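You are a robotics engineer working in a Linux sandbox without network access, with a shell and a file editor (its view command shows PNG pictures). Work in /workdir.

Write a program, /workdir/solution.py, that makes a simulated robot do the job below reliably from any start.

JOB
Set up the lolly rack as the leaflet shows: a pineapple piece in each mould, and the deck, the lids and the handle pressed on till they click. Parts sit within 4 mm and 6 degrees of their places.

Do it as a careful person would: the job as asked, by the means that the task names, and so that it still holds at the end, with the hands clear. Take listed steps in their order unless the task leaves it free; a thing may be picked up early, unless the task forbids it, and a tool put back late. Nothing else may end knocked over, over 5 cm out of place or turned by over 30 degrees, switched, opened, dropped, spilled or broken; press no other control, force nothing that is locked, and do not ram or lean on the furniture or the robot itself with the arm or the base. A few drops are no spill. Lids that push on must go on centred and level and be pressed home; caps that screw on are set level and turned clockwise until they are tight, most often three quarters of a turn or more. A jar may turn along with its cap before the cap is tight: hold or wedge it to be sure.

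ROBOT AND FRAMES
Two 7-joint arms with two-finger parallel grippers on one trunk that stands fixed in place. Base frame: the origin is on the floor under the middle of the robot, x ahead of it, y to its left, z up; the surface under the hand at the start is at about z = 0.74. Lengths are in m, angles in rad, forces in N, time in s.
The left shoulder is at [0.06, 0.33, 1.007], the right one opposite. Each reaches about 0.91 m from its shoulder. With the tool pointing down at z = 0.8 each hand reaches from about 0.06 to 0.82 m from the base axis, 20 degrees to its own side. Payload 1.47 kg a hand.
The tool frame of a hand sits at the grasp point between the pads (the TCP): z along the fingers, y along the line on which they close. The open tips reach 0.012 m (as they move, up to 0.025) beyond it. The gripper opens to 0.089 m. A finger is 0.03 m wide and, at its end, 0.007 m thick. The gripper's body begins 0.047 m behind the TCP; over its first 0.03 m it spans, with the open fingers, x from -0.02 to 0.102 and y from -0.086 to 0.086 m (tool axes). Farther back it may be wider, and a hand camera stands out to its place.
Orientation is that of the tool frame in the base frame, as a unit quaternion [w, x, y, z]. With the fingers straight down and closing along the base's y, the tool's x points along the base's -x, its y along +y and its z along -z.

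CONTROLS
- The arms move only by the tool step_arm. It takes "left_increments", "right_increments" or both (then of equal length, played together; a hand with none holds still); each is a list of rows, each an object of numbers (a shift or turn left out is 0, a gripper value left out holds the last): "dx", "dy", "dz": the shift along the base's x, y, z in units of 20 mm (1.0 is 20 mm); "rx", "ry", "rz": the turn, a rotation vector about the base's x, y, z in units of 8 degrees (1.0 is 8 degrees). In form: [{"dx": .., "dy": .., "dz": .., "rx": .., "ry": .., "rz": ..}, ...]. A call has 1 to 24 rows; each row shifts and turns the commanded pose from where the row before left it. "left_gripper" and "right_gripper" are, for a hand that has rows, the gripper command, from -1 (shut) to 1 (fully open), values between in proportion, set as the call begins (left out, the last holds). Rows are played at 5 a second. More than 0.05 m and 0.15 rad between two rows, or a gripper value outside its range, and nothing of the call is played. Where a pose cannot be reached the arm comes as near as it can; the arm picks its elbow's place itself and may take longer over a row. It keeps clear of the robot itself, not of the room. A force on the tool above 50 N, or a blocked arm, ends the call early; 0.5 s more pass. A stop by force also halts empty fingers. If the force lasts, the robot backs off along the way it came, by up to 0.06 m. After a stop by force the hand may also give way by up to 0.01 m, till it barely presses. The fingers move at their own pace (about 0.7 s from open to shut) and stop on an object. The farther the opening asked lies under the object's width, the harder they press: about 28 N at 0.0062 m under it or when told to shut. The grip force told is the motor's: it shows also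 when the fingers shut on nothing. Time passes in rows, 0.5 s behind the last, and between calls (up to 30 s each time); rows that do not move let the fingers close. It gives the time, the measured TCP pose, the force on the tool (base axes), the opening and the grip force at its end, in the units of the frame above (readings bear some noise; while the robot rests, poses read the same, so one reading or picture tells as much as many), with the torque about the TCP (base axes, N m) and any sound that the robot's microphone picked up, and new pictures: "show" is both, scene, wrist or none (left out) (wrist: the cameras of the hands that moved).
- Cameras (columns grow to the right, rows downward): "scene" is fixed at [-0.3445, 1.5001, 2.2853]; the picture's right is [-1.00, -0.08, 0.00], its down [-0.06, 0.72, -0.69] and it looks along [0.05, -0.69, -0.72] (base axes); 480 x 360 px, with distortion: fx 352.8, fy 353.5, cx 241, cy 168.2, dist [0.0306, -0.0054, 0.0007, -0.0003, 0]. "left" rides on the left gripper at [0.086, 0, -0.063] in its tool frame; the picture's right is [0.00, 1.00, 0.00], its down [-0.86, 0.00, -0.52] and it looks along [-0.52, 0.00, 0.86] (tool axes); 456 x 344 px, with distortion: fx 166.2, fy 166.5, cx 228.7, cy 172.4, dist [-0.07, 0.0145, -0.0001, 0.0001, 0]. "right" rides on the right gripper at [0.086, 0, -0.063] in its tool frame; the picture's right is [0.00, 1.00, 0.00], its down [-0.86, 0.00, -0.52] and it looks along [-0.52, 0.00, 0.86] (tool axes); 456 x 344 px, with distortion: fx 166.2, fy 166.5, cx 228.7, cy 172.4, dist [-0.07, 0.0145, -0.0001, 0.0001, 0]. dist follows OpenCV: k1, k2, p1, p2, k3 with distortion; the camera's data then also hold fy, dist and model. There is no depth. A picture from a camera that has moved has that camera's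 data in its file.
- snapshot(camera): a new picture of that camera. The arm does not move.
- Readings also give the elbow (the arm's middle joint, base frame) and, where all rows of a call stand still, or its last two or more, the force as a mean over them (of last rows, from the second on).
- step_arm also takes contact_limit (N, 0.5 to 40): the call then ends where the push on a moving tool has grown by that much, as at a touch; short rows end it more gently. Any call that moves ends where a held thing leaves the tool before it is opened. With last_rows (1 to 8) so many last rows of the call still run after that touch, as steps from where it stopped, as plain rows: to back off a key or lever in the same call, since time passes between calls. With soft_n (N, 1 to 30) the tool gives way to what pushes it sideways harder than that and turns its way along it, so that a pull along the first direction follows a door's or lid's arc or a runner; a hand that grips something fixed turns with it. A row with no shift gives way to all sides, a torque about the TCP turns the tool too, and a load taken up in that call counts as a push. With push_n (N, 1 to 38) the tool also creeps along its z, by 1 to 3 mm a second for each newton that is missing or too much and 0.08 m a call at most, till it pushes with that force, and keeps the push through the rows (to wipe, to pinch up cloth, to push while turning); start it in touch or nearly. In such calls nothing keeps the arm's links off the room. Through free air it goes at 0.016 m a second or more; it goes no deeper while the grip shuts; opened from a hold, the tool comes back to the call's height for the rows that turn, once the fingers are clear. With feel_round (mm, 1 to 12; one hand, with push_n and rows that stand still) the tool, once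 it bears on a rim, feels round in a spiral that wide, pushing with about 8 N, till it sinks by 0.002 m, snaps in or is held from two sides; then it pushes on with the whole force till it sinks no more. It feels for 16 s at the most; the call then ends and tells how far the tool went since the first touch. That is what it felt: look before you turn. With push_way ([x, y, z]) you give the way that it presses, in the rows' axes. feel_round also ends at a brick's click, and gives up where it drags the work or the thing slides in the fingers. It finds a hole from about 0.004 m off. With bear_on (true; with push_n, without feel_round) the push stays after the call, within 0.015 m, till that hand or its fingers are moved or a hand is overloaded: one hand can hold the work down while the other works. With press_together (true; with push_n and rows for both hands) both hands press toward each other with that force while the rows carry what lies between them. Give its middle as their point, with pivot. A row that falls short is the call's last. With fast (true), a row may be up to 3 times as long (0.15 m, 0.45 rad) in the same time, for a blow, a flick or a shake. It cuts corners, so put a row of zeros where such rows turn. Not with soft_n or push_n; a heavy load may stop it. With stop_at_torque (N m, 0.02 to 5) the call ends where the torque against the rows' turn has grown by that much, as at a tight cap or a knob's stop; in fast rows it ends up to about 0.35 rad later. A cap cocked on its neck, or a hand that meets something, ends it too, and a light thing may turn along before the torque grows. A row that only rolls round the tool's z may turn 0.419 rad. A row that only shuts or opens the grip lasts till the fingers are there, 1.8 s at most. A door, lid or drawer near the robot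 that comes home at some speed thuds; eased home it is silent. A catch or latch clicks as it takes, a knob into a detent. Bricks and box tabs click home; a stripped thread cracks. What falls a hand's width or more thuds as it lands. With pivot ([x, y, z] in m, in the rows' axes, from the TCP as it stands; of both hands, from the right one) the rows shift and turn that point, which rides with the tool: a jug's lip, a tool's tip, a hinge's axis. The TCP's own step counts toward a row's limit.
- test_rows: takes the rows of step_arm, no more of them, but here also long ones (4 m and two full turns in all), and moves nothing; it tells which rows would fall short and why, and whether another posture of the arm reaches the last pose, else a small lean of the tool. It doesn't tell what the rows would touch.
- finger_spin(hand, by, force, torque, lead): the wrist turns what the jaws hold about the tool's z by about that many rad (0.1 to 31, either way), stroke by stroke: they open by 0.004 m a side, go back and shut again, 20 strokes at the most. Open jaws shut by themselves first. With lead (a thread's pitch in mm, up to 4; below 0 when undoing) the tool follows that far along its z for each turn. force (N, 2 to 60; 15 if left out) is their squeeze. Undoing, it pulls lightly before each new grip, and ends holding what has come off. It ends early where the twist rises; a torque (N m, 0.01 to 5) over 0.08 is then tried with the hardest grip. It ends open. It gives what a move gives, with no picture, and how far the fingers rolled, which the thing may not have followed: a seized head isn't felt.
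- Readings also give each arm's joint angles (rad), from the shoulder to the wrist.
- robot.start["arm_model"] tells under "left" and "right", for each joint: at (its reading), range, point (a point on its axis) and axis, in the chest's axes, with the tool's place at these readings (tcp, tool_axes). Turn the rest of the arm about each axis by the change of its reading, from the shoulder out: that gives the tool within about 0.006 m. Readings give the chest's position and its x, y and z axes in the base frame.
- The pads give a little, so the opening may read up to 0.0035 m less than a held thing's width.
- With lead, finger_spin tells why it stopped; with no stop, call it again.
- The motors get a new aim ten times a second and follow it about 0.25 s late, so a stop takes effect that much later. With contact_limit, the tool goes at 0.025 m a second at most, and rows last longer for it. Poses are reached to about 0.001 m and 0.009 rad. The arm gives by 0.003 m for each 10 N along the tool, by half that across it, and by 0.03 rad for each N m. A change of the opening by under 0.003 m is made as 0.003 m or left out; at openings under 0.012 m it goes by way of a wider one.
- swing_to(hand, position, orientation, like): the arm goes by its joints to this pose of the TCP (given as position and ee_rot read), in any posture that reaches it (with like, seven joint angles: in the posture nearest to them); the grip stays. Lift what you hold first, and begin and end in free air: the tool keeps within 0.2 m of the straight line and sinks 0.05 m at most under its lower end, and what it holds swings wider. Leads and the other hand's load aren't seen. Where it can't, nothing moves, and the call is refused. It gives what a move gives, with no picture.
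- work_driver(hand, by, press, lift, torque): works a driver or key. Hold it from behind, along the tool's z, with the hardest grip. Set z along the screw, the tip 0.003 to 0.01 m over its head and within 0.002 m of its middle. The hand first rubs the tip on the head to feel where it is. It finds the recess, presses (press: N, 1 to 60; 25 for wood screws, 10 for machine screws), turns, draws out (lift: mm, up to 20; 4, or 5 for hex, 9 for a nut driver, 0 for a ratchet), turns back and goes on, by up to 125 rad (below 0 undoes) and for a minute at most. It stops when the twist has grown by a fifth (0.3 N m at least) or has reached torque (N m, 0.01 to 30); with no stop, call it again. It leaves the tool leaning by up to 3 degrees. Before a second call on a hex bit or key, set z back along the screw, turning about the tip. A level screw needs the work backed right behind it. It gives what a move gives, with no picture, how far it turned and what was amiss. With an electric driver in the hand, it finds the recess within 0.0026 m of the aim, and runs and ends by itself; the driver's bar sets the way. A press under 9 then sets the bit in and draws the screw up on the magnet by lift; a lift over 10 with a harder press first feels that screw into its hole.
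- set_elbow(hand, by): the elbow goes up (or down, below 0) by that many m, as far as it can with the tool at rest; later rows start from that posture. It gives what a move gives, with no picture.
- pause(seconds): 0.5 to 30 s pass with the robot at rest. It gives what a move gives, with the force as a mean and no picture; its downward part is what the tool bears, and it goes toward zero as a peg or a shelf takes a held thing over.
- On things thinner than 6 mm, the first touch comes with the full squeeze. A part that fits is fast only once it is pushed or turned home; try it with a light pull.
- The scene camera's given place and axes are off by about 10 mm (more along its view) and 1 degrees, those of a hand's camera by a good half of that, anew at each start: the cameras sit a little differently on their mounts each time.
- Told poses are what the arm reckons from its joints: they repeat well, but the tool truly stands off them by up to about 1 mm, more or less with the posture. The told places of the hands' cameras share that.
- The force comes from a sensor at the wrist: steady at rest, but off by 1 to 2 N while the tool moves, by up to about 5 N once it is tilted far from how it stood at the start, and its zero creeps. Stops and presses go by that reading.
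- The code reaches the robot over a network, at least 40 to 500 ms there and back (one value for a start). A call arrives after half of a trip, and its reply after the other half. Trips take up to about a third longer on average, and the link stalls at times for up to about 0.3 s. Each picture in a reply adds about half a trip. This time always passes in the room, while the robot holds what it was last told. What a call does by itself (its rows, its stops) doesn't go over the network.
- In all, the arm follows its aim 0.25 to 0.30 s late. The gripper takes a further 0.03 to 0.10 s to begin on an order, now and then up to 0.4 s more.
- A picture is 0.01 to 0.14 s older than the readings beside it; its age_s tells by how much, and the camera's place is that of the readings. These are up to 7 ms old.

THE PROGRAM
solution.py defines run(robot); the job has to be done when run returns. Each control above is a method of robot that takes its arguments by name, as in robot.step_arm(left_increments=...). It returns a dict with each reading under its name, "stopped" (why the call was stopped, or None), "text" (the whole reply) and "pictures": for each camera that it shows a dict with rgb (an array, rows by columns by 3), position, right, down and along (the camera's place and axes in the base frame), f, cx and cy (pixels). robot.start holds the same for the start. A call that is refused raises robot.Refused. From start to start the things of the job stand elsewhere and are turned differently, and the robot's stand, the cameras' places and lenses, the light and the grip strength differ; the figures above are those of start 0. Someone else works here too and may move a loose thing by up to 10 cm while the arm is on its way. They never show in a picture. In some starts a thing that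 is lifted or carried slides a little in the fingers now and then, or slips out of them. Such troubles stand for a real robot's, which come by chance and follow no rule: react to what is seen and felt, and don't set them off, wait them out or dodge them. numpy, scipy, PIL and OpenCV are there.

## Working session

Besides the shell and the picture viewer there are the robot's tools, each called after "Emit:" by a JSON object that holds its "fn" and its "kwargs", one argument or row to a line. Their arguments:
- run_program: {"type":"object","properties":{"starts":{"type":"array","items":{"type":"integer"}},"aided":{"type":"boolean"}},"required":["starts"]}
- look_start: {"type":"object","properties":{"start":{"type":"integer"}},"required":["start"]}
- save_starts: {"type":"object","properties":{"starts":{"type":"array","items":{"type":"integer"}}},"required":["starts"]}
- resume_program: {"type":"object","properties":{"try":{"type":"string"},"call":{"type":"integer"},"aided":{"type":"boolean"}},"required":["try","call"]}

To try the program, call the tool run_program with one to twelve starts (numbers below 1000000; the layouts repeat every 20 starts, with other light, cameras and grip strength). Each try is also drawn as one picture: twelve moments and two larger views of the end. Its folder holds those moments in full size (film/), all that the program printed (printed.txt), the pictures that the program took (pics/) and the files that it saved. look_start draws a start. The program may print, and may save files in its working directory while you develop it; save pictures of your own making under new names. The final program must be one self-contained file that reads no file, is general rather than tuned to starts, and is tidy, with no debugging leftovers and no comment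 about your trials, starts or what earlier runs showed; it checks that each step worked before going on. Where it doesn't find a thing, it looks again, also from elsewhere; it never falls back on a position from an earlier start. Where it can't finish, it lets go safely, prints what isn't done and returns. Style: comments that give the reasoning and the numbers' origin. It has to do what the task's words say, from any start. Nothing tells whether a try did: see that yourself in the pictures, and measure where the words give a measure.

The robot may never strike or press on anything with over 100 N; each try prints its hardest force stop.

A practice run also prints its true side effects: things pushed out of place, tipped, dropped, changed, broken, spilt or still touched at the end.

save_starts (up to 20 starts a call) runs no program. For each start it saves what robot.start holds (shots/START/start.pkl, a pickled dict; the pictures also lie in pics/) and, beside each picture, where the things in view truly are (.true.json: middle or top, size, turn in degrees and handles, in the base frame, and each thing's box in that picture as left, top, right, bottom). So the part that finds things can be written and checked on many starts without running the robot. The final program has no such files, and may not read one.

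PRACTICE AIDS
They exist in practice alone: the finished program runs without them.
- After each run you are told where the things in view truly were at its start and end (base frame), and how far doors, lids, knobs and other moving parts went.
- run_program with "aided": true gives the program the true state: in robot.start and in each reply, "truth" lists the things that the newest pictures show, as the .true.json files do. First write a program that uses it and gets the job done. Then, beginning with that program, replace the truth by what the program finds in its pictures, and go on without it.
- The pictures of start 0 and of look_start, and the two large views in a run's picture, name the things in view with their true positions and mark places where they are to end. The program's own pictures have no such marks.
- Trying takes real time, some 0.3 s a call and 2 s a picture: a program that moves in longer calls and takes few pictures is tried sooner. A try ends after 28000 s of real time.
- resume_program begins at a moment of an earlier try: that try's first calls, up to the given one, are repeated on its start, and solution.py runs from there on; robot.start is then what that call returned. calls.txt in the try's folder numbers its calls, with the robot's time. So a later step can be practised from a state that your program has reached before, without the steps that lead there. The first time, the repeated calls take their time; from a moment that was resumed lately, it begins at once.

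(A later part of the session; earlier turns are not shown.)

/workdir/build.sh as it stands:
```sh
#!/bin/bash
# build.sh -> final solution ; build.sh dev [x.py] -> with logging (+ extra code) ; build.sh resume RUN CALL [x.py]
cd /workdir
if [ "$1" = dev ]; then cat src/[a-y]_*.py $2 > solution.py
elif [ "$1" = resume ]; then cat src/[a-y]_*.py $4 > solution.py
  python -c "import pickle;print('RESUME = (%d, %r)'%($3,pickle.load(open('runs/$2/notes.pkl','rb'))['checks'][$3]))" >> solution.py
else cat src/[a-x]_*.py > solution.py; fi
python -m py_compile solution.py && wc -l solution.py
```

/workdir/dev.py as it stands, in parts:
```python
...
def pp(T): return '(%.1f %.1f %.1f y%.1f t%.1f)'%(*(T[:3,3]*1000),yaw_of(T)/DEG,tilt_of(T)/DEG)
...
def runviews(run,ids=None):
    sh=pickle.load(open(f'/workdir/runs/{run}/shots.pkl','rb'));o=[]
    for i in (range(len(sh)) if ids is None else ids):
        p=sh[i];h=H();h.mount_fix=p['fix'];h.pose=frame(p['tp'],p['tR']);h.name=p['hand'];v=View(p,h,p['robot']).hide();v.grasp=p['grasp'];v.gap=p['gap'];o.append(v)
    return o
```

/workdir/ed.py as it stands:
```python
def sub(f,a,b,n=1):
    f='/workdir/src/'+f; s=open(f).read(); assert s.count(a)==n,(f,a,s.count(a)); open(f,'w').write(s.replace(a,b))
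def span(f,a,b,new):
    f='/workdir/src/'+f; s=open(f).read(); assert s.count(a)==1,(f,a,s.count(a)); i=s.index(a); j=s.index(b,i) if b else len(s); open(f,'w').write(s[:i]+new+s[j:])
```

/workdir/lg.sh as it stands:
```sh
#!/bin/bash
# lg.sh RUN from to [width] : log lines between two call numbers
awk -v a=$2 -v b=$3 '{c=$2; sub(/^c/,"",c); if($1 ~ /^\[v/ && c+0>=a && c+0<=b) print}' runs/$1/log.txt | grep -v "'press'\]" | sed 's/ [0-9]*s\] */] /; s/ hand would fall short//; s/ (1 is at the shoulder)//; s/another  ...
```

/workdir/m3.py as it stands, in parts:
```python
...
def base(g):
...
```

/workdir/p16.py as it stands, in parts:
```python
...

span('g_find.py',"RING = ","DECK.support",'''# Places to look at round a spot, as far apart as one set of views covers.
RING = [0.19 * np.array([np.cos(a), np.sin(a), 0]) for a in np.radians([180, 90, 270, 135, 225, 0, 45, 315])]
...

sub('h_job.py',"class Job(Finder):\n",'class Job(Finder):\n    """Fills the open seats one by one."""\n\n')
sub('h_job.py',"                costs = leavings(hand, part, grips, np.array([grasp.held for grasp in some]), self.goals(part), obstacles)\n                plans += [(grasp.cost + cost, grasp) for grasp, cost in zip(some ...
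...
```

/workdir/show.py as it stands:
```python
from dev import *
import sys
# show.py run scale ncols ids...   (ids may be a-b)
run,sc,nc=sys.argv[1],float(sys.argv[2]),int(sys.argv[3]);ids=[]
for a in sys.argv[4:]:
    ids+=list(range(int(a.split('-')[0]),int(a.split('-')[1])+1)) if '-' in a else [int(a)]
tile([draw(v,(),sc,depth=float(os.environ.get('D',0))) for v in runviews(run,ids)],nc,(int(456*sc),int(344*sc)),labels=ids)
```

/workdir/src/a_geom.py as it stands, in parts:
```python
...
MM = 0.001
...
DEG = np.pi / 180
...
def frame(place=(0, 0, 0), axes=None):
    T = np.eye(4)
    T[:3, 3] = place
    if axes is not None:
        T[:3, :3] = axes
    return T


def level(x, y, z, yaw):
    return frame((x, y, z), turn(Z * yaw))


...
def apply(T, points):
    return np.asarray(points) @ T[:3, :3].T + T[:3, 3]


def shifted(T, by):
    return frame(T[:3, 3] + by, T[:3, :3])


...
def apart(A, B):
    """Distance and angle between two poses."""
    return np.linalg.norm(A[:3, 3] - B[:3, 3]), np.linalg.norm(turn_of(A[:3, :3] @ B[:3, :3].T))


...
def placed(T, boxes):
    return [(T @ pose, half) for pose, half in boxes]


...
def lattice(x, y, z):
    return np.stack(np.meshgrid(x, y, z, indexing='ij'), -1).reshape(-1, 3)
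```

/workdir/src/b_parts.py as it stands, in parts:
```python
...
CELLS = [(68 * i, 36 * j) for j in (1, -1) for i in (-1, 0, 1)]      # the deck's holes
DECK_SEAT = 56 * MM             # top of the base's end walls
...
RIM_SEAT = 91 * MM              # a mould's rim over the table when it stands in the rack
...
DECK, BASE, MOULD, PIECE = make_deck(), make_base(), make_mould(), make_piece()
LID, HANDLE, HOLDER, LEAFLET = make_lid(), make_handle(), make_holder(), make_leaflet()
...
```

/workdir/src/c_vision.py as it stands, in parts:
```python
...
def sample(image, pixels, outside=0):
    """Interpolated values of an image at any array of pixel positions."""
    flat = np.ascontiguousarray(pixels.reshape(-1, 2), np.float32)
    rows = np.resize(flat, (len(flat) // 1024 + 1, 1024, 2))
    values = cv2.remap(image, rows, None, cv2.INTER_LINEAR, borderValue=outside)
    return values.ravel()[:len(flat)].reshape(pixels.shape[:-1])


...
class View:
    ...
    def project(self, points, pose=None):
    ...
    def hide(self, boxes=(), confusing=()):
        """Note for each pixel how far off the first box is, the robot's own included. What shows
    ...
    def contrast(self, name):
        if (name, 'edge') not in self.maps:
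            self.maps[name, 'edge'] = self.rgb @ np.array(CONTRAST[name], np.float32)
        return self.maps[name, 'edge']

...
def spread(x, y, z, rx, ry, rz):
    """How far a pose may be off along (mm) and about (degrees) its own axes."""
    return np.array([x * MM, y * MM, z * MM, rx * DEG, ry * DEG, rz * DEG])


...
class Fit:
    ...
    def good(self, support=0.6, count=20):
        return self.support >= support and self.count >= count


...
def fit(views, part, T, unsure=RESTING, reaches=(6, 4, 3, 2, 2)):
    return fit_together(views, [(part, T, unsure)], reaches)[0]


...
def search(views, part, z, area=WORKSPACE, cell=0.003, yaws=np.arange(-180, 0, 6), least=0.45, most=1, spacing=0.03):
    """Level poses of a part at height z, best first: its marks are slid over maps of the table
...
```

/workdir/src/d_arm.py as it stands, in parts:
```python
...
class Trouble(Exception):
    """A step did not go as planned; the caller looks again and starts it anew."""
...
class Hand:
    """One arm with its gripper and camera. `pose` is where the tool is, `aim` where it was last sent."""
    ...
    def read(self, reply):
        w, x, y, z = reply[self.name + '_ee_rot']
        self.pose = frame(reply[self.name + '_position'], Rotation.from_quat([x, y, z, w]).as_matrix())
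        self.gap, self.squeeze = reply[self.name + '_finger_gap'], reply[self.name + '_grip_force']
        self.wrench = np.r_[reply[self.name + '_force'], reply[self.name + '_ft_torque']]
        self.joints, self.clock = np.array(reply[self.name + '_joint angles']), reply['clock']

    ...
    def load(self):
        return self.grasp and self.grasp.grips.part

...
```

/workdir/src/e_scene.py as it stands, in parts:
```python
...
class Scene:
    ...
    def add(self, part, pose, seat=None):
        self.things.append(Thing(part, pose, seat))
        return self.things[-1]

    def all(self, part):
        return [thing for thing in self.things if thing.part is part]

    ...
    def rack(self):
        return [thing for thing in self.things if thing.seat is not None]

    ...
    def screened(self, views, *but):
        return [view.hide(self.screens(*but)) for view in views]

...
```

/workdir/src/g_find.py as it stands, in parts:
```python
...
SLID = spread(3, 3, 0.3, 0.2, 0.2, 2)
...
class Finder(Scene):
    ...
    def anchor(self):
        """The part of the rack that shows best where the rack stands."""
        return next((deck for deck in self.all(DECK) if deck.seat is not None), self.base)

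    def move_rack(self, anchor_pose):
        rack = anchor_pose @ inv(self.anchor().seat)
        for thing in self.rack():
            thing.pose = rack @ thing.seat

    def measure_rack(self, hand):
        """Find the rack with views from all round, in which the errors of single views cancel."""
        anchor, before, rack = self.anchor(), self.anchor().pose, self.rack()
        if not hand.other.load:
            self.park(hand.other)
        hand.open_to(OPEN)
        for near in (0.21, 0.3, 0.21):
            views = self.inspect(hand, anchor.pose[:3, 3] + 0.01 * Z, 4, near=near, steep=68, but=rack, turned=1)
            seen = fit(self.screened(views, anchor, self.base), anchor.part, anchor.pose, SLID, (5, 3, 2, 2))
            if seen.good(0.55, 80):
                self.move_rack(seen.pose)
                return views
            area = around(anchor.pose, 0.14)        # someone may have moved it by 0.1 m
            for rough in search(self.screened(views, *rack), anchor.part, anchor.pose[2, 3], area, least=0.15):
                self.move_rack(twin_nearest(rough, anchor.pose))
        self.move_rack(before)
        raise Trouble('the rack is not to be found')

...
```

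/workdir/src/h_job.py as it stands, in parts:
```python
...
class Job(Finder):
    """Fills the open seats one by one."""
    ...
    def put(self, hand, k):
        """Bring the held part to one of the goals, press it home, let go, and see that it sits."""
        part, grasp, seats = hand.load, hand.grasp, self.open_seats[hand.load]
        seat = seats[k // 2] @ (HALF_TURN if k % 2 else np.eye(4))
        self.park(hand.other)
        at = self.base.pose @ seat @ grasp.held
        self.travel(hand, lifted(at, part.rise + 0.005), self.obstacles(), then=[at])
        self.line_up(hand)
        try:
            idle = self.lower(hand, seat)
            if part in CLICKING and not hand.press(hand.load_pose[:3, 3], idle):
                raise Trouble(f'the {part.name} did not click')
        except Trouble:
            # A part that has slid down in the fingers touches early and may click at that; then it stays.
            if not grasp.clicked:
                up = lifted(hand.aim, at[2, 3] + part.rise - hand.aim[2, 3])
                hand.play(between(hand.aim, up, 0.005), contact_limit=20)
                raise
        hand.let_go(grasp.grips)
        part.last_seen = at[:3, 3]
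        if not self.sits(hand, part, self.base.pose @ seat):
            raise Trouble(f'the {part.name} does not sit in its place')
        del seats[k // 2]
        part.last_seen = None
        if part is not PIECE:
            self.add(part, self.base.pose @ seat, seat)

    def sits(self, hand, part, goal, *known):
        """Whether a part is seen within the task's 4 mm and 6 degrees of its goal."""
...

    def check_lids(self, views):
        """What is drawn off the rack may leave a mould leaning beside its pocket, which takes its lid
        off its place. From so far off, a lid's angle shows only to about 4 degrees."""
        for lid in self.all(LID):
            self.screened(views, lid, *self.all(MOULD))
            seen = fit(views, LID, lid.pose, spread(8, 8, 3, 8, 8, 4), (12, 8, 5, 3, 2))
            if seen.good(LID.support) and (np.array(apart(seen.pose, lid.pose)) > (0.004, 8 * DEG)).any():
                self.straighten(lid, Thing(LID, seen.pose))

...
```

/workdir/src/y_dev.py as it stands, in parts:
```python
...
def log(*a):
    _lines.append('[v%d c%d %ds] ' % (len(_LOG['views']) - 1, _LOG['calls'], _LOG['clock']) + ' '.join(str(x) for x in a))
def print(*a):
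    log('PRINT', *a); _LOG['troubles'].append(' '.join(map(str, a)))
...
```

```bash
cd /workdir && cp -r src src_bak10 && cat > p17.py <<'E'
from ed import *
sub('h_job.py', '''        if not self.sits(hand, part, self.base.pose @ seat):
            raise Trouble(f'the {part.name} does not sit in its place')
''', '''        if not (self.sits(hand, part, self.base.pose @ seat) or grasp.clicked and self.stayed(hand, part, seat)):
            raise Trouble(f'the {part.name} does not sit in its place')
''')
sub('h_job.py', '''    def check_lids(self, views):
''', '''    def stayed(self, hand, part, seat):
        """Pressing can drag the whole rack by some mm. So if a part has clicked and yet seems to be off
        its place, the rack is measured anew; pulling at the part would only lift what it is fast on."""
        thing = self.add(part, self.base.pose @ seat, seat)
        try:
            return self.find_on_rack(thing, self.measure_rack(hand)).good(part.support)
        finally:
            self.things.remove(thing)

    def find_on_rack(self, thing, views):
        self.screened(views, thing, self.base, *self.all(MOULD))
        return fit(views, thing.part, thing.pose, spread(8, 8, 3, 8, 8, 4), (12, 8, 5, 3, 2))

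    def check_lids(self, views):
''')
sub('h_job.py', '''            self.screened(views, lid, *self.all(MOULD))
            seen = fit(views, LID, lid.pose, spread(8, 8, 3, 8, 8, 4), (12, 8, 5, 3, 2))
''', '''            seen = self.find_on_rack(lid, views)
''')
E
python p17.py; cat x8.py; sed -n 60,121p src/y_dev.py
```

```text
# test: lids are touched hard, so that they click early; every other one is thought 14 mm higher than it is
_s8 = Hand.send
def send(self, poses, **k):
    who = [f.name for f in _tb.extract_stack()[:-1]]
    if 'lower' in who and self.load is LID and 'contact_limit' in k: k['contact_limit'] = 22
    return _s8(self, poses, **k)
Hand.send = send
_l8 = Job.lower
def lower(self, hand, seat):
    if hand.load is LID and len(self.open_seats[LID]) == 3 and not hand.grasp.doubts: hand.grasp.held = lifted(hand.grasp.held, -0.018)
    return _l8(self, hand, seat)
Job.lower = lower
            if isinstance(o, Grips) and o in o.part.grips: return ('grips', o.part.name, o.part.grips.index(o))
            if isinstance(o, Grips): return ('adhoc', o.part.name, {k: v for k, v in vars(o).items() if k != 'part'})
            if isinstance(o, Hand): return ('hand', o.name)
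            if isinstance(o, Thing): return ('thing', id(o), o.part.name, o.pose.tolist(), None if o.seat is None else o.seat.tolist())
    b = _io.BytesIO()
    P(b).dump(({k: v for k, v in vars(job).items() if k != 'failed'}, [dict(mount_fix=h.mount_fix, aim=h.aim, patch=h.patch, grasp=h.grasp and vars(h.grasp)) for h in job.hands], [p.last_seen for p in _PARTS]))
    return _b64.b64encode(_zl.compress(b.getvalue())).decode()
def _load(job, text):
    names, things = {p.name: p for p in _PARTS}, {}
    class U(_pk.Unpickler):
        def persistent_load(s, k):
            if k[0] == 'part': return names[k[1]]
            if k[0] == 'grips': return names[k[1]].grips[k[2]]
            if k[0] == 'adhoc': return Grips(names[k[1]], **k[2])
            if k[0] == 'hand': return getattr(job, k[1])
            return things.setdefault(k[1], Thing(names[k[2]], np.array(k[3]), None if k[4] is None else np.array(k[4])))
    a, b, c = U(_io.BytesIO(_zl.decompress(_b64.b64decode(text)))).load()
    vars(job).update(a)
    for h, d in zip(job.hands, b):
        vars(h).update(d)
        if h.grasp: h.grasp = Grasp.__new__(Grasp); h.grasp.clicked = False; vars(h.grasp).update(d['grasp'])
    for p, l in zip(_PARTS, c): p.last_seen = l
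    job.fixtures = job.fixtures or [box((-130, 130), (72, 190), (-4, 14), level(*job.usual[DECK], -np.pi / 2))]
    job.mark_patches(); job.usual.setdefault(BASE, job.usual[PIECE] + .17 * X)
def _trace(cls, name, say):
    inner = getattr(cls, name)
    def wrapped(self, *a, **k):
        log(name, say(self, *a)); return inner(self, *a, **k)
    setattr(cls, name, wrapped)
def _check(job, part):
    _LOG['checks'][_LOG['calls']] = _save(job); return '%s open %d known %d  CHECKPOINT %d' % (part.name, len(job.open_seats[part]), len(job.loose(part)), _LOG['calls'])
_trace(Job, 'advance', _check)
_trace(Job, 'take', lambda s, g: '%s %s %s g%d w%d cost %.1f tilt %d out %s' % (g.hand.name, pp(g.thing.pose), g.grips.kind, (g.thing.part.grips + [g.grips]).index(g.grips), g.grips.width * 1000, g.cost, 180 - tilt_of(g.thing.pose @ g.pose) / DEG, (g.out * 1000).round()))
_trace(Job, 'put', lambda s, h, k: '%s %s tilt %d' % (h.name, pp(s.goals(h.load)[k]), 180 - tilt_of(h.grasp.held) / DEG))
_trace(Job, 'hand_over', lambda s, h: h.name)
_trace(Job, 'set_aside', lambda s, h: h.name + ' ' + h.load.name)
_trace(Hand, 'press', lambda s, p, i: '%s part at %s idle %s' % (pp(s.pose), pp(s.load_pose), i))
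_trace(Hand, 'let_go', lambda s, g: pp(s.load_pose) if s.load else '')
_send = Hand.send
_LOG['press'] = []
def send(self, poses, **k):
    who = [f.name for f in _tb.extract_stack()[:-1]]
    before = (self.aim, self.pose, self.wrench, self.joints)
    out = _send(self, poses, **k)
    if 'press' in who: _LOG['press'].append((self.name, self.load.name, before, (poses[-1], self.pose, self.wrench, self.joints), self.grasp.clicked))
    if 'lower' in who and 'follow' not in who and 'contact_limit' in k: log('   probe', pp(self.load_pose), 'lag', p6(inv(frame(before[0][:3, 3])) @ before[1] @ inv(frame(axes=before[0][:3, :3]))), 'stop' if out else '')
    return out
Hand.send = send
_run = run
RESUME = None
def run(robot):
    t0 = _time.time()
    if RESUME:
        _LOG['calls'] = RESUME[0]
        Job.work = lambda job: (_load(job, RESUME[1]), job.assemble())
    try: _run(_Robot(robot))
    except Exception: print(_tb.format_exc())
    log('real', round(_time.time() - t0), 'cpu', round(_time.process_time()))
    _pk.dump(_LOG['views'], open('shots.pkl', 'wb'))
    _pk.dump(dict(checks=_LOG['checks'], fits=_LOG['fits'], press=_LOG['press'], track=_LOG['track']), open('notes.pkl', 'wb'))
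    open('log.txt', 'w').write('\n'.join(_lines) + '\n')
    _bi.print('%d s, %d notes; last: %s' % (_LOG['clock'], len(_LOG['troubles']), _LOG['troubles'][-1].replace('^', '').replace('~', '')[-200:]))
```

```bash
cd /workdir && cat > x9.py <<'E'
# test: after some presses the rack is thought 6-10 mm off, as if it had been dragged
_p9, _n9 = Hand.press, [0]
_i9 = Job.__init__
def init9(self, robot):
    _i9(self, robot); _n9.append(self)
Job.__init__ = init9
def press9(self, point, idle):
    out = _p9(self, point, idle); job = _n9[1]
    if out and (self.load is not LID or len(job.open_seats[LID]) in (6, 2)):
        _n9[0] += 1; a = 2.2 * _n9[0] + self.clock
        job.move_rack(shifted(job.anchor().pose, (0.006 + 0.004 * (_n9[0] % 2)) * np.array([np.cos(a), np.sin(a), 0])))
        log('HOOK rack shifted')
    return out
Hand.press = press9
E
./build.sh dev x9.py; cat dev.py | head -40; sed -n 1,50p src/y_dev.py | grep -n "views" 
```

```text
2327 solution.py
# offline loader of the solution's sources
import os; os.environ.setdefault('OMP_NUM_THREADS','1')
import glob,pickle,json,time
for _f in sorted(glob.glob('/workdir/src/[a-x]_*.py')): exec(compile(open(_f).read(),_f,'exec'))
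np.set_printoptions(precision=1,suppress=True,linewidth=170)
class H:
    gap=0; load=None
    def __init__(s,c=None): s.mount_fix=np.eye(4) if c is None else small_move(np.array(c[:6])); s.pose=np.eye(4)
def mkview(p,h,boxes=()):
    h.pose=frame(p['tp'],p['tR']); return View(p,h,placed(h.pose,gripper_boxes(p['gap']))).hide(boxes)
def startviews(i,hands=None):
    d=pickle.load(open(f'/workdir/shots/{i}/start.pkl','rb'));o=[]
    for n in('left','right'):
        p=dict(d['pictures'][n]);q=d[n+'_ee_rot'];p.update(tp=d[n+'_position'],tR=Rotation.from_quat(q[1:]+q[:1]).as_matrix(),gap=OPEN);o.append(mkview(p,H()))
    return o
def truth(i):
    T={}
    for t in json.load(open(f'/workdir/shots/{i}/pics/000_left.true.json'))['things']:T.setdefault(t['name'],[]).append(t)
    return T
def pp(T): return '(%.1f %.1f %.1f y%.1f t%.1f)'%(*(T[:3,3]*1000),yaw_of(T)/DEG,tilt_of(T)/DEG)
def draw(v,items=(),sc=2,crop=None,depth=False):
    im=cv2.resize(np.clip(v.rgb[:,:,::-1],0,255).astype('u1'),None,fx=sc,fy=sc,interpolation=cv2.INTER_CUBIC);al=[]
    if depth:
        m=cv2.resize((v.depth<depth).astype('u1'),None,fx=sc,fy=sc,interpolation=cv2.INTER_NEAREST);cv2.drawContours(im,cv2.findContours(m,cv2.RETR_LIST,cv2.CHAIN_APPROX_NONE)[0],-1,(0,255,255),1)
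    for part,T in items:
        if len(part.points): uv=v.outline(part,T)[1]
        else: uv=v.project(apply(T@part.boxes[0][0],lattice(np.linspace(-1,1,20),[0],[-1,1])*part.boxes[0][1]))
        al.append(uv)
        for q in (uv+.5)*sc-.5: cv2.circle(im,(int(round(q[0])),int(round(q[1]))),1,(255,0,255),-1)
    if crop is not None and al and len(np.vstack(al)):
        uv=np.vstack(al);lo=np.maximum(uv.min(0)-crop,0)*sc;hi=(uv.max(0)+crop)*sc;im=im[int(lo[1]):int(hi[1]),int(lo[0]):int(hi[0])]
    return np.ascontiguousarray(im[::-1,::-1])
def tile(ims,nc,size,name='/workdir/v/a.png',labels=None):
    t=[]
    for k,im in enumerate(ims):
        s=min(size[0]/im.shape[1],size[1]/im.shape[0],1); im=cv2.resize(im,None,fx=s,fy=s,interpolation=cv2.INTER_AREA)[:size[1],:size[0]]
        o=np.zeros((size[1],size[0],3),np.uint8);o[:im.shape[0],:im.shape[1]]=im;t.append(o)
        if labels is not None: cv2.putText(o,str(labels[k]),(3,16),0,.55,(0,0,255),2)
    while len(t)%nc:t.append(t[0]*0)
    cv2.imwrite(name,np.vstack([np.hstack(t[i:i+nc]) for i in range(0,len(t),nc)]))
5:_LOG = {'views': [], 'calls': 0, 'clock': 0, 'checks': {}, 'fits': [], 'troubles': [], 'track': []}
11:    _lines.append('[v%d c%d %ds] ' % (len(_LOG['views']) - 1, _LOG['calls'], _LOG['clock']) + ' '.join(str(x) for x in a))
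17:    self.number = len(_LOG['views']); self.gap = hand.gap; self.held = hand.grasp.held if hand.load else None
18:    _LOG['views'].append(dict(self.picture, hand=hand.name, tp=self.tool[:3, 3], tR=self.tool[:3, :3], gap=hand.gap, robot=robot_boxes, grasp=self.held, fix=hand.mount_fix))
21:def fit_together(views, items, reaches=(6, 4, 3, 2, 2), calibrate=None):
22:    out = _fit_together(views, items, reaches, calibrate)
26:            _LOG['fits'].append((who, part.name, [v.number for v in views], T, f.pose, f.support, f.count))
30:        for v in _LOG['views']:
```

Emit:
{"fn": "run_program", "kwargs": {
  "starts": [50,57],
  "aided": true
}}

```text
start 50: the program ran to its end; ended at 1298 s after 797 calls; force stops 0; side effects: none; picture: runs/030_start50/film.png
truly, at the start (base frame, m): lolly rack base middle [0.658, 0.14, 0.772], turned -90.0 degrees; tall lolly mould middle [0.738, 0.532, 0.786], turned -90.0 degrees; pineapple piece middle [0.476, 0.196, 0.752], turned -82.0 degrees; tall lolly mould middle [0.738, 0.45, 0.786], turned -90.0 degrees; pineapple piece middle [0.485, 0.134, 0.752], turned 104.0 degrees; tall lolly mould middle [0.88, 0.443, 0.782], turned 76.0 degrees; pineapple piece middle [0.493, 0.08, 0.752], turned -91.0 degrees; tall lolly mould middle [0.678, 0.532, 0.786], turned -90.0 degrees; pineapple piece middle [0.518, 0.203, 0.752], turned 105.0 degrees; tall lolly mould middle [0.678, 0.45, 0.786], turned -90.0 degrees; pineapple piece middle [0.527, 0.14, 0.752], turned -83.0 degrees; tall lolly mould middle [0.808, 0.463, 0.782], turned -10.0 degrees; pineapple piece middle [0.535, 0.085, 0.752], turned 93.0 degrees; rack deck middle [0.58, 0.45, 0.754], turned -90.0 degrees; stick lid middle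 [0.67, -0.059, 0.792], turned -88.0 degrees; stick lid middle [0.626, -0.139, 0.774], turned -78.0 degrees
truly, at the end (base frame, m): lolly rack base middle [0.657, 0.14, 0.772], turned -89.0 degrees; tall lolly mould middle [0.691, 0.209, 0.788], turned -89.0 degrees; pineapple piece middle [0.619, 0.214, 0.758], turned 80.0 degrees; tall lolly mould middle [0.621, 0.071, 0.788], turned -89.0 degrees; pineapple piece middle [0.692, 0.202, 0.762], turned -47.0 degrees; tall lolly mould middle [0.694, 0.073, 0.788], turned 92.0 degrees; tall lolly mould middle [0.621, 0.139, 0.788], turned -89.0 degrees; tall lolly mould middle [0.693, 0.141, 0.788], turned 91.0 degrees; tall lolly mould middle [0.62, 0.208, 0.788], turned -89.0 degrees; rack deck middle [0.657, 0.14, 0.806], turned -89.0 degrees; stick lid middle [0.621, 0.071, 0.824], turned -90.0 degrees; stick lid middle [0.694, 0.073, 0.824], turned 93.0 degrees; stick lid middle [0.621, 0.139, 0.824], turned 91.0 degrees; stick lid middle [0.62, 0.208, 0.824], turned -89.0 degrees; stick lid middle [0.691, 0.209, 0.824], turned 91.0 degrees; stick lid middle [0.693, 0.141, 0.824], turned -90.0 degrees
1298 s, 2 notes; last: The rack is set up.

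start 57: the program ran to its end; ended at 1637 s after 825 calls; force stops 0; side effects: none; picture: runs/030_start57/film.png
truly, at the start (base frame, m): lolly rack base middle [0.451, 0.096, 0.772], turned -87.0 degrees; tall lolly mould middle [0.538, 0.482, 0.786], turned -90.0 degrees; pineapple piece middle [0.282, 0.195, 0.752], turned -89.0 degrees; tall lolly mould middle [0.538, 0.4, 0.786], turned -90.0 degrees; pineapple piece middle [0.283, 0.132, 0.752], turned 97.0 degrees; tall lolly mould middle [0.599, 0.458, 0.782], turned 7.0 degrees; pineapple piece middle [0.283, 0.077, 0.752], turned -98.0 degrees; tall lolly mould middle [0.478, 0.482, 0.786], turned -90.0 degrees; pineapple piece middle [0.324, 0.196, 0.752], turned 98.0 degrees; tall lolly mould middle [0.478, 0.4, 0.786], turned -90.0 degrees; pineapple piece middle [0.325, 0.133, 0.752], turned -91.0 degrees; tall lolly mould middle [0.686, 0.342, 0.782], turned 65.0 degrees; pineapple piece middle [0.325, 0.077, 0.752], turned 86.0 degrees; rack deck middle [0.38, 0.4, 0.754], turned -90.0 degrees; stick lid middle [0.462, -0.11, 0.792], turned -88.0 degrees; stick lid middle [0.416, -0.194, 0.765], turned 157.0 degrees
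truly, at the end (base frame, m): lolly rack base middle [0.449, 0.098, 0.772], turned -88.0 degrees; tall lolly mould middle [0.409, 0.164, 0.788], turned -88.0 degrees; tall lolly mould middle [0.412, 0.097, 0.788], turned -87.0 degrees; tall lolly mould middle [0.485, 0.1, 0.788], turned 93.0 degrees; tall lolly mould middle [0.487, 0.032, 0.788], turned -87.0 degrees; tall lolly mould middle [0.416, 0.029, 0.788], turned -87.0 degrees; tall lolly mould middle [0.482, 0.169, 0.788], turned 93.0 degrees; rack deck middle [0.449, 0.098, 0.806], turned -87.0 degrees; stick lid middle [0.482, 0.169, 0.824], turned -87.0 degrees; stick lid middle [0.416, 0.029, 0.824], turned 93.0 degrees; stick lid middle [0.412, 0.097, 0.824], turned 92.0 degrees; stick lid middle [0.485, 0.1, 0.824], turned -87.0 degrees; stick lid middle [0.487, 0.032, 0.824], turned -87.0 degrees; stick lid middle [0.409, 0.164, 0.824], turned 92.0 degrees; carrying handle middle [0.449, 0.098, 0.851], turned -88.0 degrees; mould tray middle [0.44, 0.4, 0.749], turned -90.0 degrees
1636 s, 2 notes; last: The rack is set up.
```

```bash
cd /workdir && for s in 50 57; do echo == $s; grep -A4 "HOOK" runs/030_start$s/log.txt | grep -v "let_go\|advance\|spot_\|take\|HOOK\|^--" | cut -c1-150; done; sed -n 40,60p dev.py
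cat > t37.py <<'E'
from dev import *
import re,sys
vals=[]
for d in sorted(glob.glob('runs/02[89]_start*')):
    L=open(d+'/log.txt').read().split('\n'); goal=None; part=None; todo=[]
    for l in L:
        m=re.match(r'\[v(\d+) c\d+ \d+s\] (.*)',l)
        if not m: continue
        v,t=int(m[1]),m[2]
        if t.startswith('advance'):
            if goal is not None: todo.append((v,goal))
            goal=None; part=t
        if t.startswith('let_go (') and part and 'pineapple' in part:
            x,y,z,yaw=map(float,re.match(r'let_go \((\S+) (\S+) (\S+) y(\S+)',t).groups()); goal=level(x*MM,y*MM,0.829,yaw*DEG)
    vs=runviews(d[5:],[v for v,_ in todo]); out=[]
    for view,(v,goal) in zip(vs,todo):
        bottom = apply(goal, lattice(np.arange(-10, 11, 2), (-4, -2, 0, 2, 4), [-68]) * MM)
        s=sample(view.contrast('wood'), view.project(bottom)); out.append('%.2f'%(s>8).mean())
    print(d[5:],*out)
E
python t37.py
```

```text
== 50
[v28 c130 218s]   fit#19 sits deck (650.6 140.4 796.4 y-90.0 t0.3) [-0.1, 2.3, -0.2, 0.1, 0.1, -0.1] 0.11 15
[v32 c146 239s]   fit#20 measure_rack deck (657.7 140.7 796.3 y-89.6 t0.2) [-0.4, 9.4, -0.4, 0.2, -0.0, 0.3] 0.99 819
[v32 c146 239s]   fit#21 find_on_rack deck (657.7 140.7 796.2 y-89.6 t0.2) [-0.0, 0.0, -0.1, 0.2, -0.0, -0.0] 0.99 817
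[v95 c489 784s]   fit#87 sits lid (621.9 72.1 830.8 y-89.8 t0.1) [1.4, -5.7, -0.3, -0.1, 0.0, -0.2] 1.00 52
[v99 c502 799s]   fit#88 measure_rack deck (657.1 139.8 796.0 y-89.5 t0.2) [2.0, -6.1, -0.3, 0.0, 0.1, 0.0] 0.93 239
[v99 c502 799s]   fit#89 find_on_rack lid (621.6 71.6 830.3 y-89.7 t0.3) [-0.1, 0.1, -0.4, 0.2, -0.3, -0.1] 0.89 163
[v119 c641 1044s]   fit#117 sits lid (693.1 131.3 830.3 y90.9 t0.0) [0.5, 0.9, -0.7, 0.1, 0.1, 0.5] 0.53 24
[v147 c793 1288s]   fit#153 sits handle (660.2 136.5 799.4 y-89.2 t2.5) [0.9, -2.2, 0.3, 2.0, 1.1, 0.2] 0.91 71
[v147 c797 1298s] PRINT The rack is set up.
[v147 c797 1298s] real 1054 cpu 50
== 57
[v28 c136 267s]   fit#19 sits deck (449.5 98.5 794.9 y-87.1 t0.0) [4.9, 5.8, -1.1, 0.2, -0.0, -0.0] 0.98 135
[v32 c152 296s]   fit#20 measure_rack deck (448.8 99.2 796.0 y-87.1 t0.2) [4.2, 5.1, 0.1, 0.0, -0.0, -0.1] 0.94 766
[v32 c152 296s]   fit#21 find_on_rack deck (448.8 99.2 796.1 y-87.1 t0.1) [0.0, 0.0, 0.0, 0.0, 0.0, -0.0] 0.94 764
[v95 c490 954s]   fit#87 sits lid (482.1 170.4 830.2 y-87.0 t0.3) [0.9, -5.2, -0.6, 0.2, -0.3, 0.0] 0.96 49
[v99 c505 983s]   fit#88 measure_rack deck (449.2 98.9 795.7 y-87.0 t0.2) [2.5, -5.7, -0.3, -0.1, -0.1, -0.0] 0.94 254
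[v99 c505 983s]   fit#89 find_on_rack lid (482.0 169.2 831.0 y-87.0 t3.6) [-0.4, 0.3, 0.5, -3.0, -1.6, -0.1] 0.83 177
[v119 c646 1273s]   fit#117 sits lid (413.8 106.4 830.8 y91.4 t0.3) [-0.5, 5.1, -0.1, 0.0, 0.2, -1.1] 0.43 22
[v123 c663 1308s]   fit#118 measure_rack deck (450.2 102.3 795.6 y-87.5 t0.1) [6.1, -4.8, -0.2, 0.1, 0.0, 0.1] 0.57 152
[v123 c663 1308s]   fit#119 find_on_rack lid (413.6 97.9 830.3 y92.1 t0.5) [-2.9, 0.8, -0.3, -0.2, 0.4, -0.4] 0.91 182
[v153 c821 1626s]   fit#158 sits handle (448.2 95.7 798.6 y-87.7 t1.2) [-1.5, 0.8, -0.0, -1.2, -0.4, -0.2] 0.96 90
[v153 c825 1636s] PRINT The rack is set up.
[v153 c825 1636s] real 1234 cpu 68
    cv2.imwrite(name,np.vstack([np.hstack(t[i:i+nc]) for i in range(0,len(t),nc)]))
def runviews(run,ids=None):
    sh=pickle.load(open(f'/workdir/runs/{run}/shots.pkl','rb'));o=[]
    for i in (range(len(sh)) if ids is None else ids):
        p=sh[i];h=H();h.mount_fix=p['fix'];h.pose=frame(p['tp'],p['tR']);h.name=p['hand'];v=View(p,h,p['robot']).hide();v.grasp=p['grasp'];v.gap=p['gap'];o.append(v)
    return o
028_start32 0.53 0.91 0.80 0.78 0.00 0.91 0.80
028_start33 0.89 0.42 0.91 1.00 0.76 1.00
028_start34 0.98 0.51 0.51 1.00 0.98 1.00
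028_start35 0.87 1.00 0.87 0.82 1.00 0.80
028_start36 0.89 1.00 0.80 1.00 0.44 1.00
028_start37 0.78 0.91 0.91 1.00 0.87 1.00
028_start38 1.00 1.00 0.98 0.89 0.82 0.82
028_start39 1.00 0.96 0.80 0.78 0.44 0.64
028_start41 1.00 0.93 0.80 0.42 0.82 0.87
028_start42 0.82 0.62 0.45 0.78 0.45 0.91
028_start45 1.00 1.00 0.91 0.91 1.00 1.00
028_start46 0.64 0.64 1.00 0.55 1.00 0.96
029_start40 0.55 0.73 0.60 0.91 0.00 0.64 0.73
029_start43 0.64 0.45 1.00 0.91 1.00 0.82
029_start44 0.55 0.84 0.91 0.73 0.87 0.82
029_start47 1.00 0.73 0.96 0.53 0.80 0.96
029_start48 0.91 0.82 0.96 0.78 1.00 1.00
029_start49 0.82 0.55 0.85 1.00 0.84 0.82
029_start50 0.91 0.91 1.00 0.95 0.62 0.78
029_start51 0.80 0.55 1.00 0.91 0.58 0.82
029_start52 0.75 0.78 0.87 0.85 0.89 0.91
029_start56 0.82 0.87 0.98 0.85 0.80 1.00
029_start57 0.58 0.89 1.00 0.89 0.69 0.82
029_start58 0.51 0.67 0.82 0.55 1.00 0.53
```

```bash
cd /workdir && for s in 028_start32 029_start40; do grep -E "set_aside|hand_over|put .*|PRINT" runs/$s/log.txt | awk '/set_aside.*pineapple/ || /hand_over/' | head -3 | cut -c1-100; done
cat > t38.py <<'E'
from dev import *
N=pickle.load(open('runs/030_start57/notes.pkl','rb'))['fits']
who,name,ids,T,pose,sup,cnt=N[118]; print(who,name,ids,pp(T),pp(pose),sup,cnt)
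true=level(.449,.0988,.796,-87.2*DEG); vs=runviews('030_start57',ids); rng=np.random.default_rng(0)
lids=[f[4] for f in N[:118] if f[0]=='sits' and f[1]=='lid']
res={}
for r in (0,3,6,8,10,13,16,20):
  for a in range(8):
    T=shifted(true,r*MM*np.array([np.cos(a*.785),np.sin(a*.785),0])); rack=T@frame(-Z*DECK_SEAT)
    boxes=[b for x,y in CELLS for S in [rack@frame((x*MM,y*MM,RIM_SEAT))] for b in placed(S,MOULD.boxes)+(placed(S,LID.boxes) if any(apart(S,l)[0]<.035 for l in lids) else [])]
    for v in vs: v.hide(boxes)
    f=[fit(vs,DECK,T,SLID,re) for re in ((5,3,2,2),(12,8,5,3,2))]; b=max(f,key=lambda s:s.support)
    res.setdefault(r,[]).append(['%.0f%s'%(apart(s.pose,true)[0]*1000,'*' if s.good(.55,80) else '') for s in (f[0],b)])
  print(r,'old',*[x[0] for x in res[r]],'| new',*[x[1] for x in res[r]])
E
python t38.py; python - <<'E'
import re,glob
v=sorted((float(m[1]),int(m[2]),f[5:-8]) for f in glob.glob('/workdir/runs/02[189]_start*/log.txt') for l in open(f) for m in [re.search(r'measure_rack .*\] ([\d.]+) (\d+)',l)] if m)
print(len(v),v[:10])
E
```

```text
[v74 c412 708s] hand_over left
[v74 c412 708s] set_aside left pineapple piece
[v107 c614 1040s] hand_over right
[v72 c410 775s] hand_over left
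[v72 c410 775s] set_aside left pineapple piece
[v105 c585 1103s] hand_over right
measure_rack deck [120, 121, 122, 123] (454.7 108.7 795.8 y-87.5 t0.2) (450.2 102.3 795.6 y-87.5 t0.1) 0.5650557620817844 152.0
0 old 2* 2* 2* 2* 2* 2* 2* 2* | new 2* 2* 2* 2* 2* 2* 2* 2*
3 old 2* 2* 2* 2* 2* 2* 2* 2* | new 2* 2* 2* 2* 2* 2* 2* 2*
6 old 1* 1* 2* 2* 2* 2* 2* 2* | new 1* 1* 2* 2* 2* 2* 2* 2*
8 old 1* 1* 2* 2* 2* 2* 2* 1* | new 1* 1* 2* 2* 2* 2* 2* 1*
10 old 1* 1* 5 2* 8 7 9 1* | new 1* 1* 2* 2* 2* 2* 2* 1*
13 old 11 15 10 15 11 14 9 6 | new 1* 1* 2* 2* 2* 2* 2* 1*
16 old 12 16 10 15 19 15 14 15 | new 1* 1* 2* 2* 19 2* 2* 1*
20 old 23 18 16 19 20 20 19 16 | new 23 1 16 2 20 2 2* 1
79 [(0.84, 127, 'dir/runs/029_start57'), (0.84, 283, 'dir/runs/021_start7'), (0.84, 348, 'dir/runs/021_start4'), (0.86, 170, 'dir/runs/021_start10'), (0.86, 285, 'dir/runs/029_start50'), (0.86, 288, 'dir/runs/028_start45'), (0.86, 342, 'dir/runs/028_start39'), (0.86, 371, 'dir/runs/029_start47'), (0.87, 299, 'dir/runs/028_start33'), (0.88, 162, 'dir/runs/028_start38')]
```

```bash
cd /workdir && cat > p18.py <<'E'
from ed import *
sub('g_find.py', '''            seen = fit(self.screened(views, anchor, self.base), anchor.part, anchor.pose, SLID, (5, 3, 2, 2))
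''', '''            self.screened(views, anchor, self.base)
            fits = [fit(views, anchor.part, anchor.pose, SLID, reaches) for reaches in ((5, 3, 2, 2), (12, 8, 5, 3, 2))]
            seen = max(fits, key=lambda seen: seen.support)
''')
E
python p18.py; ./lg.sh 028_start32 398 440 150 | grep -v "spot_" | head -14; echo; ./lg.sh 029_start40 398 440 150 | grep -v spot_ | head -12
```

```text
[v74 c398] fit#79 confirm pineapple piece (387.7 353.1 744.6 y-92.2 t0.1) [0.2, -0.5, -0.1, -0.0, 0.0, 0.1] 0.58 15
[v74 c401] ['take', 'pinch'] left [385.2, 355.5, 774.8] F [0.8, 0.1, 0.7] [-0.01, 0.11, 0.0] gap 0.0295 0.1  
[v74 c402] ['take', 'pinch'] left [385.2, 355.5, 774.7] F [0.7, 0.0, 0.8] [0.02, 0.1, 0.0] gap 0.0337 0.0  
[v74 c403] ['take', 'pinch'] left [385.2, 355.5, 774.7] F [0.8, 0.0, 0.8] [0.01, 0.12, 0.0] gap 0.0284 0.0  
[v74 c404] ['take', 'pinch'] left [385.2, 355.5, 774.7] F [0.8, -0.1, 0.5] [0.03, 0.12, 0.0] gap 0.0324 0.0  
[v74 c405] ['take', 'pinch'] left [385.2, 355.5, 774.7] F [0.9, 0.0, 0.5] [0.01, 0.13, 0.0] gap 0.0275 0.1  
[v74 c406] ['take', 'pinch'] left [385.2, 355.5, 774.7] F [0.8, -0.1, 0.7] [0.03, 0.11, 0.0] gap 0.0317 0.1  
[v74 c407] ['take', 'pinch'] left [385.2, 355.5, 774.7] F [0.6, 0.1, 0.9] [-0.01, 0.09, 0.0] gap 0.0265 0.2  
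[v74 c408] ['take', 'pinch'] left [385.2, 355.5, 774.7] F [0.6, 0.0, 0.8] [0.02, 0.08, 0.0] gap 0.0304 0.1  
[v74 c409] ['take', 'pinch'] left [385.2, 355.5, 774.7] F [0.8, 0.0, 0.8] [0.01, 0.11, 0.0] gap 0.0256 0.1  
[v74 c410] ['take', 'pinch'] left [385.2, 355.5, 774.7] F [0.7, -0.1, 0.8] [0.02, 0.1, 0.0] gap 0.0295 0.1  
[v74 c411] ['take', 'pinch'] left [385.2, 355.5, 774.8] F [0.8, 0.0, 0.7] [0.01, 0.12, 0.0] gap 0.0252 2.1 stopped in row 1 (left hand): the held t 
[v74 c412] advance pineapple piece open 2 known 1  CHECKPOINT 412
[v74 c412] hand_over left

[v72 c399] ['take', 'pinch'] left [368.9, 251.8, 778.6] F [-0.2, -0.7, -0.2] [0.1, -0.02, -0.03] gap 0.0253 0.2  
[v72 c400] ['take', 'pinch'] left [368.9, 251.8, 778.6] F [-0.1, -0.9, -0.4] [0.14, 0.0, -0.03] gap 0.0293 0.1  
[v72 c401] ['take', 'pinch'] left [368.9, 251.8, 778.6] F [-0.3, -0.8, -0.4] [0.13, -0.02, -0.04] gap 0.0245 0.0  
[v72 c402] ['take', 'pinch'] left [368.9, 251.8, 778.6] F [0.0, -0.8, -0.3] [0.11, 0.01, -0.02] gap 0.0285 0.0  
[v72 c403] ['take', 'pinch'] left [368.9, 251.8, 778.6] F [-0.3, -0.5, -0.4] [0.09, -0.01, -0.03] gap 0.0232 0.1  
[v72 c404] ['take', 'pinch'] left [368.9, 251.8, 778.6] F [0.0, -0.7, -0.4] [0.12, 0.02, -0.02] gap 0.0272 0.1  
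[v72 c405] ['take', 'pinch'] left [368.9, 251.8, 778.6] F [-0.1, -0.7, -0.5] [0.12, 0.01, -0.04] gap 0.0225 0.1  
[v72 c406] ['take', 'pinch'] left [368.9, 251.8, 778.6] F [-0.1, -0.6, -0.3] [0.09, 0.01, -0.02] gap 0.0265 0.0  
[v72 c407] ['take', 'pinch'] left [368.9, 251.8, 778.6] F [-0.1, -0.6, -0.1] [0.09, -0.01, -0.02] gap 0.022 0.8  
[v72 c408] ['take', 'pinch'] left [368.9, 251.8, 778.6] F [-0.1, -0.7, -0.4] [0.11, 0.0, -0.03] gap 0.0255 0.0  
[v72 c409] ['take', 'pinch'] left [368.9, 251.8, 778.6] F [-0.1, -0.7, -0.4] [0.11, 0.02, -0.03] gap 0.0215 1.6  
[v72 c410] advance pineapple piece open 2 known 1  CHECKPOINT 410
```

```bash
cd /workdir && python - <<'E'
import re,glob,numpy as np
v=[]
for f in glob.glob('runs/02[89]_start*/log.txt'):
    for l in open(f):
        m=re.search(r'fit#\d+ check_lids (\w+) \(.*?\) (\[.*?\]) ([\d.]+) (\d+)',l)
        if m:
            x=np.array(eval(m[2])); v.append((round(float(np.linalg.norm(x[:3])),1),round(float(np.linalg.norm(x[3:])),1),float(m[3]),int(m[4]),f[7:-8]))
print(len(v))
for j,sg in ((0,-1),(1,-1),(2,1)): print(sorted(v,key=lambda r:sg*r[j])[:5])
E
./lg.sh 028_start35 0 60 150 | head; grep -h "survey\|calibrate" runs/02[89]_start*/log.txt | awk '{k=$5" "$6; s=$(NF-1); if(!(k in m)||s<m[k])m[k]=s} END{for(k in m)print k,m[k]}'; python show.py 028_start35 0.9 3 0-5
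```

```text
244
[(5.0, 4.8, 0.57, 43, '9_start49'), (4.9, 2.8, 0.87, 54, '8_start36'), (4.9, 2.6, 0.72, 29, '8_start32'), (3.8, 3.0, 0.9, 63, '8_start36'), (3.4, 11.9, 0.74, 32, '9_start58')]
[(3.4, 11.9, 0.74, 32, '9_start58'), (2.6, 11.4, 0.76, 47, '8_start38'), (1.0, 6.7, 0.67, 22, '8_start35'), (2.5, 6.2, 0.64, 72, '9_start40'), (3.4, 5.4, 0.93, 37, '9_start56')]
[(5.0, 4.8, 0.57, 43, '9_start49'), (2.5, 6.2, 0.64, 72, '9_start40'), (1.5, 3.8, 0.66, 82, '9_start43'), (1.0, 6.7, 0.67, 22, '8_start35'), (2.5, 3.3, 0.68, 71, '9_start50')]
[v1 c5] swing right [-0.6, -0.5, -0.0, 2.2, 0.0, 1.5, -2.1] [-0.6, -0.5, 0.0, 2.2, 0.0, 1.5, -2.1] 
[v5 c23] PRINT looking again: the holder is not to be seen
survey holder 0.56
calibrate base 0.75
calibrate deck 0.83
```

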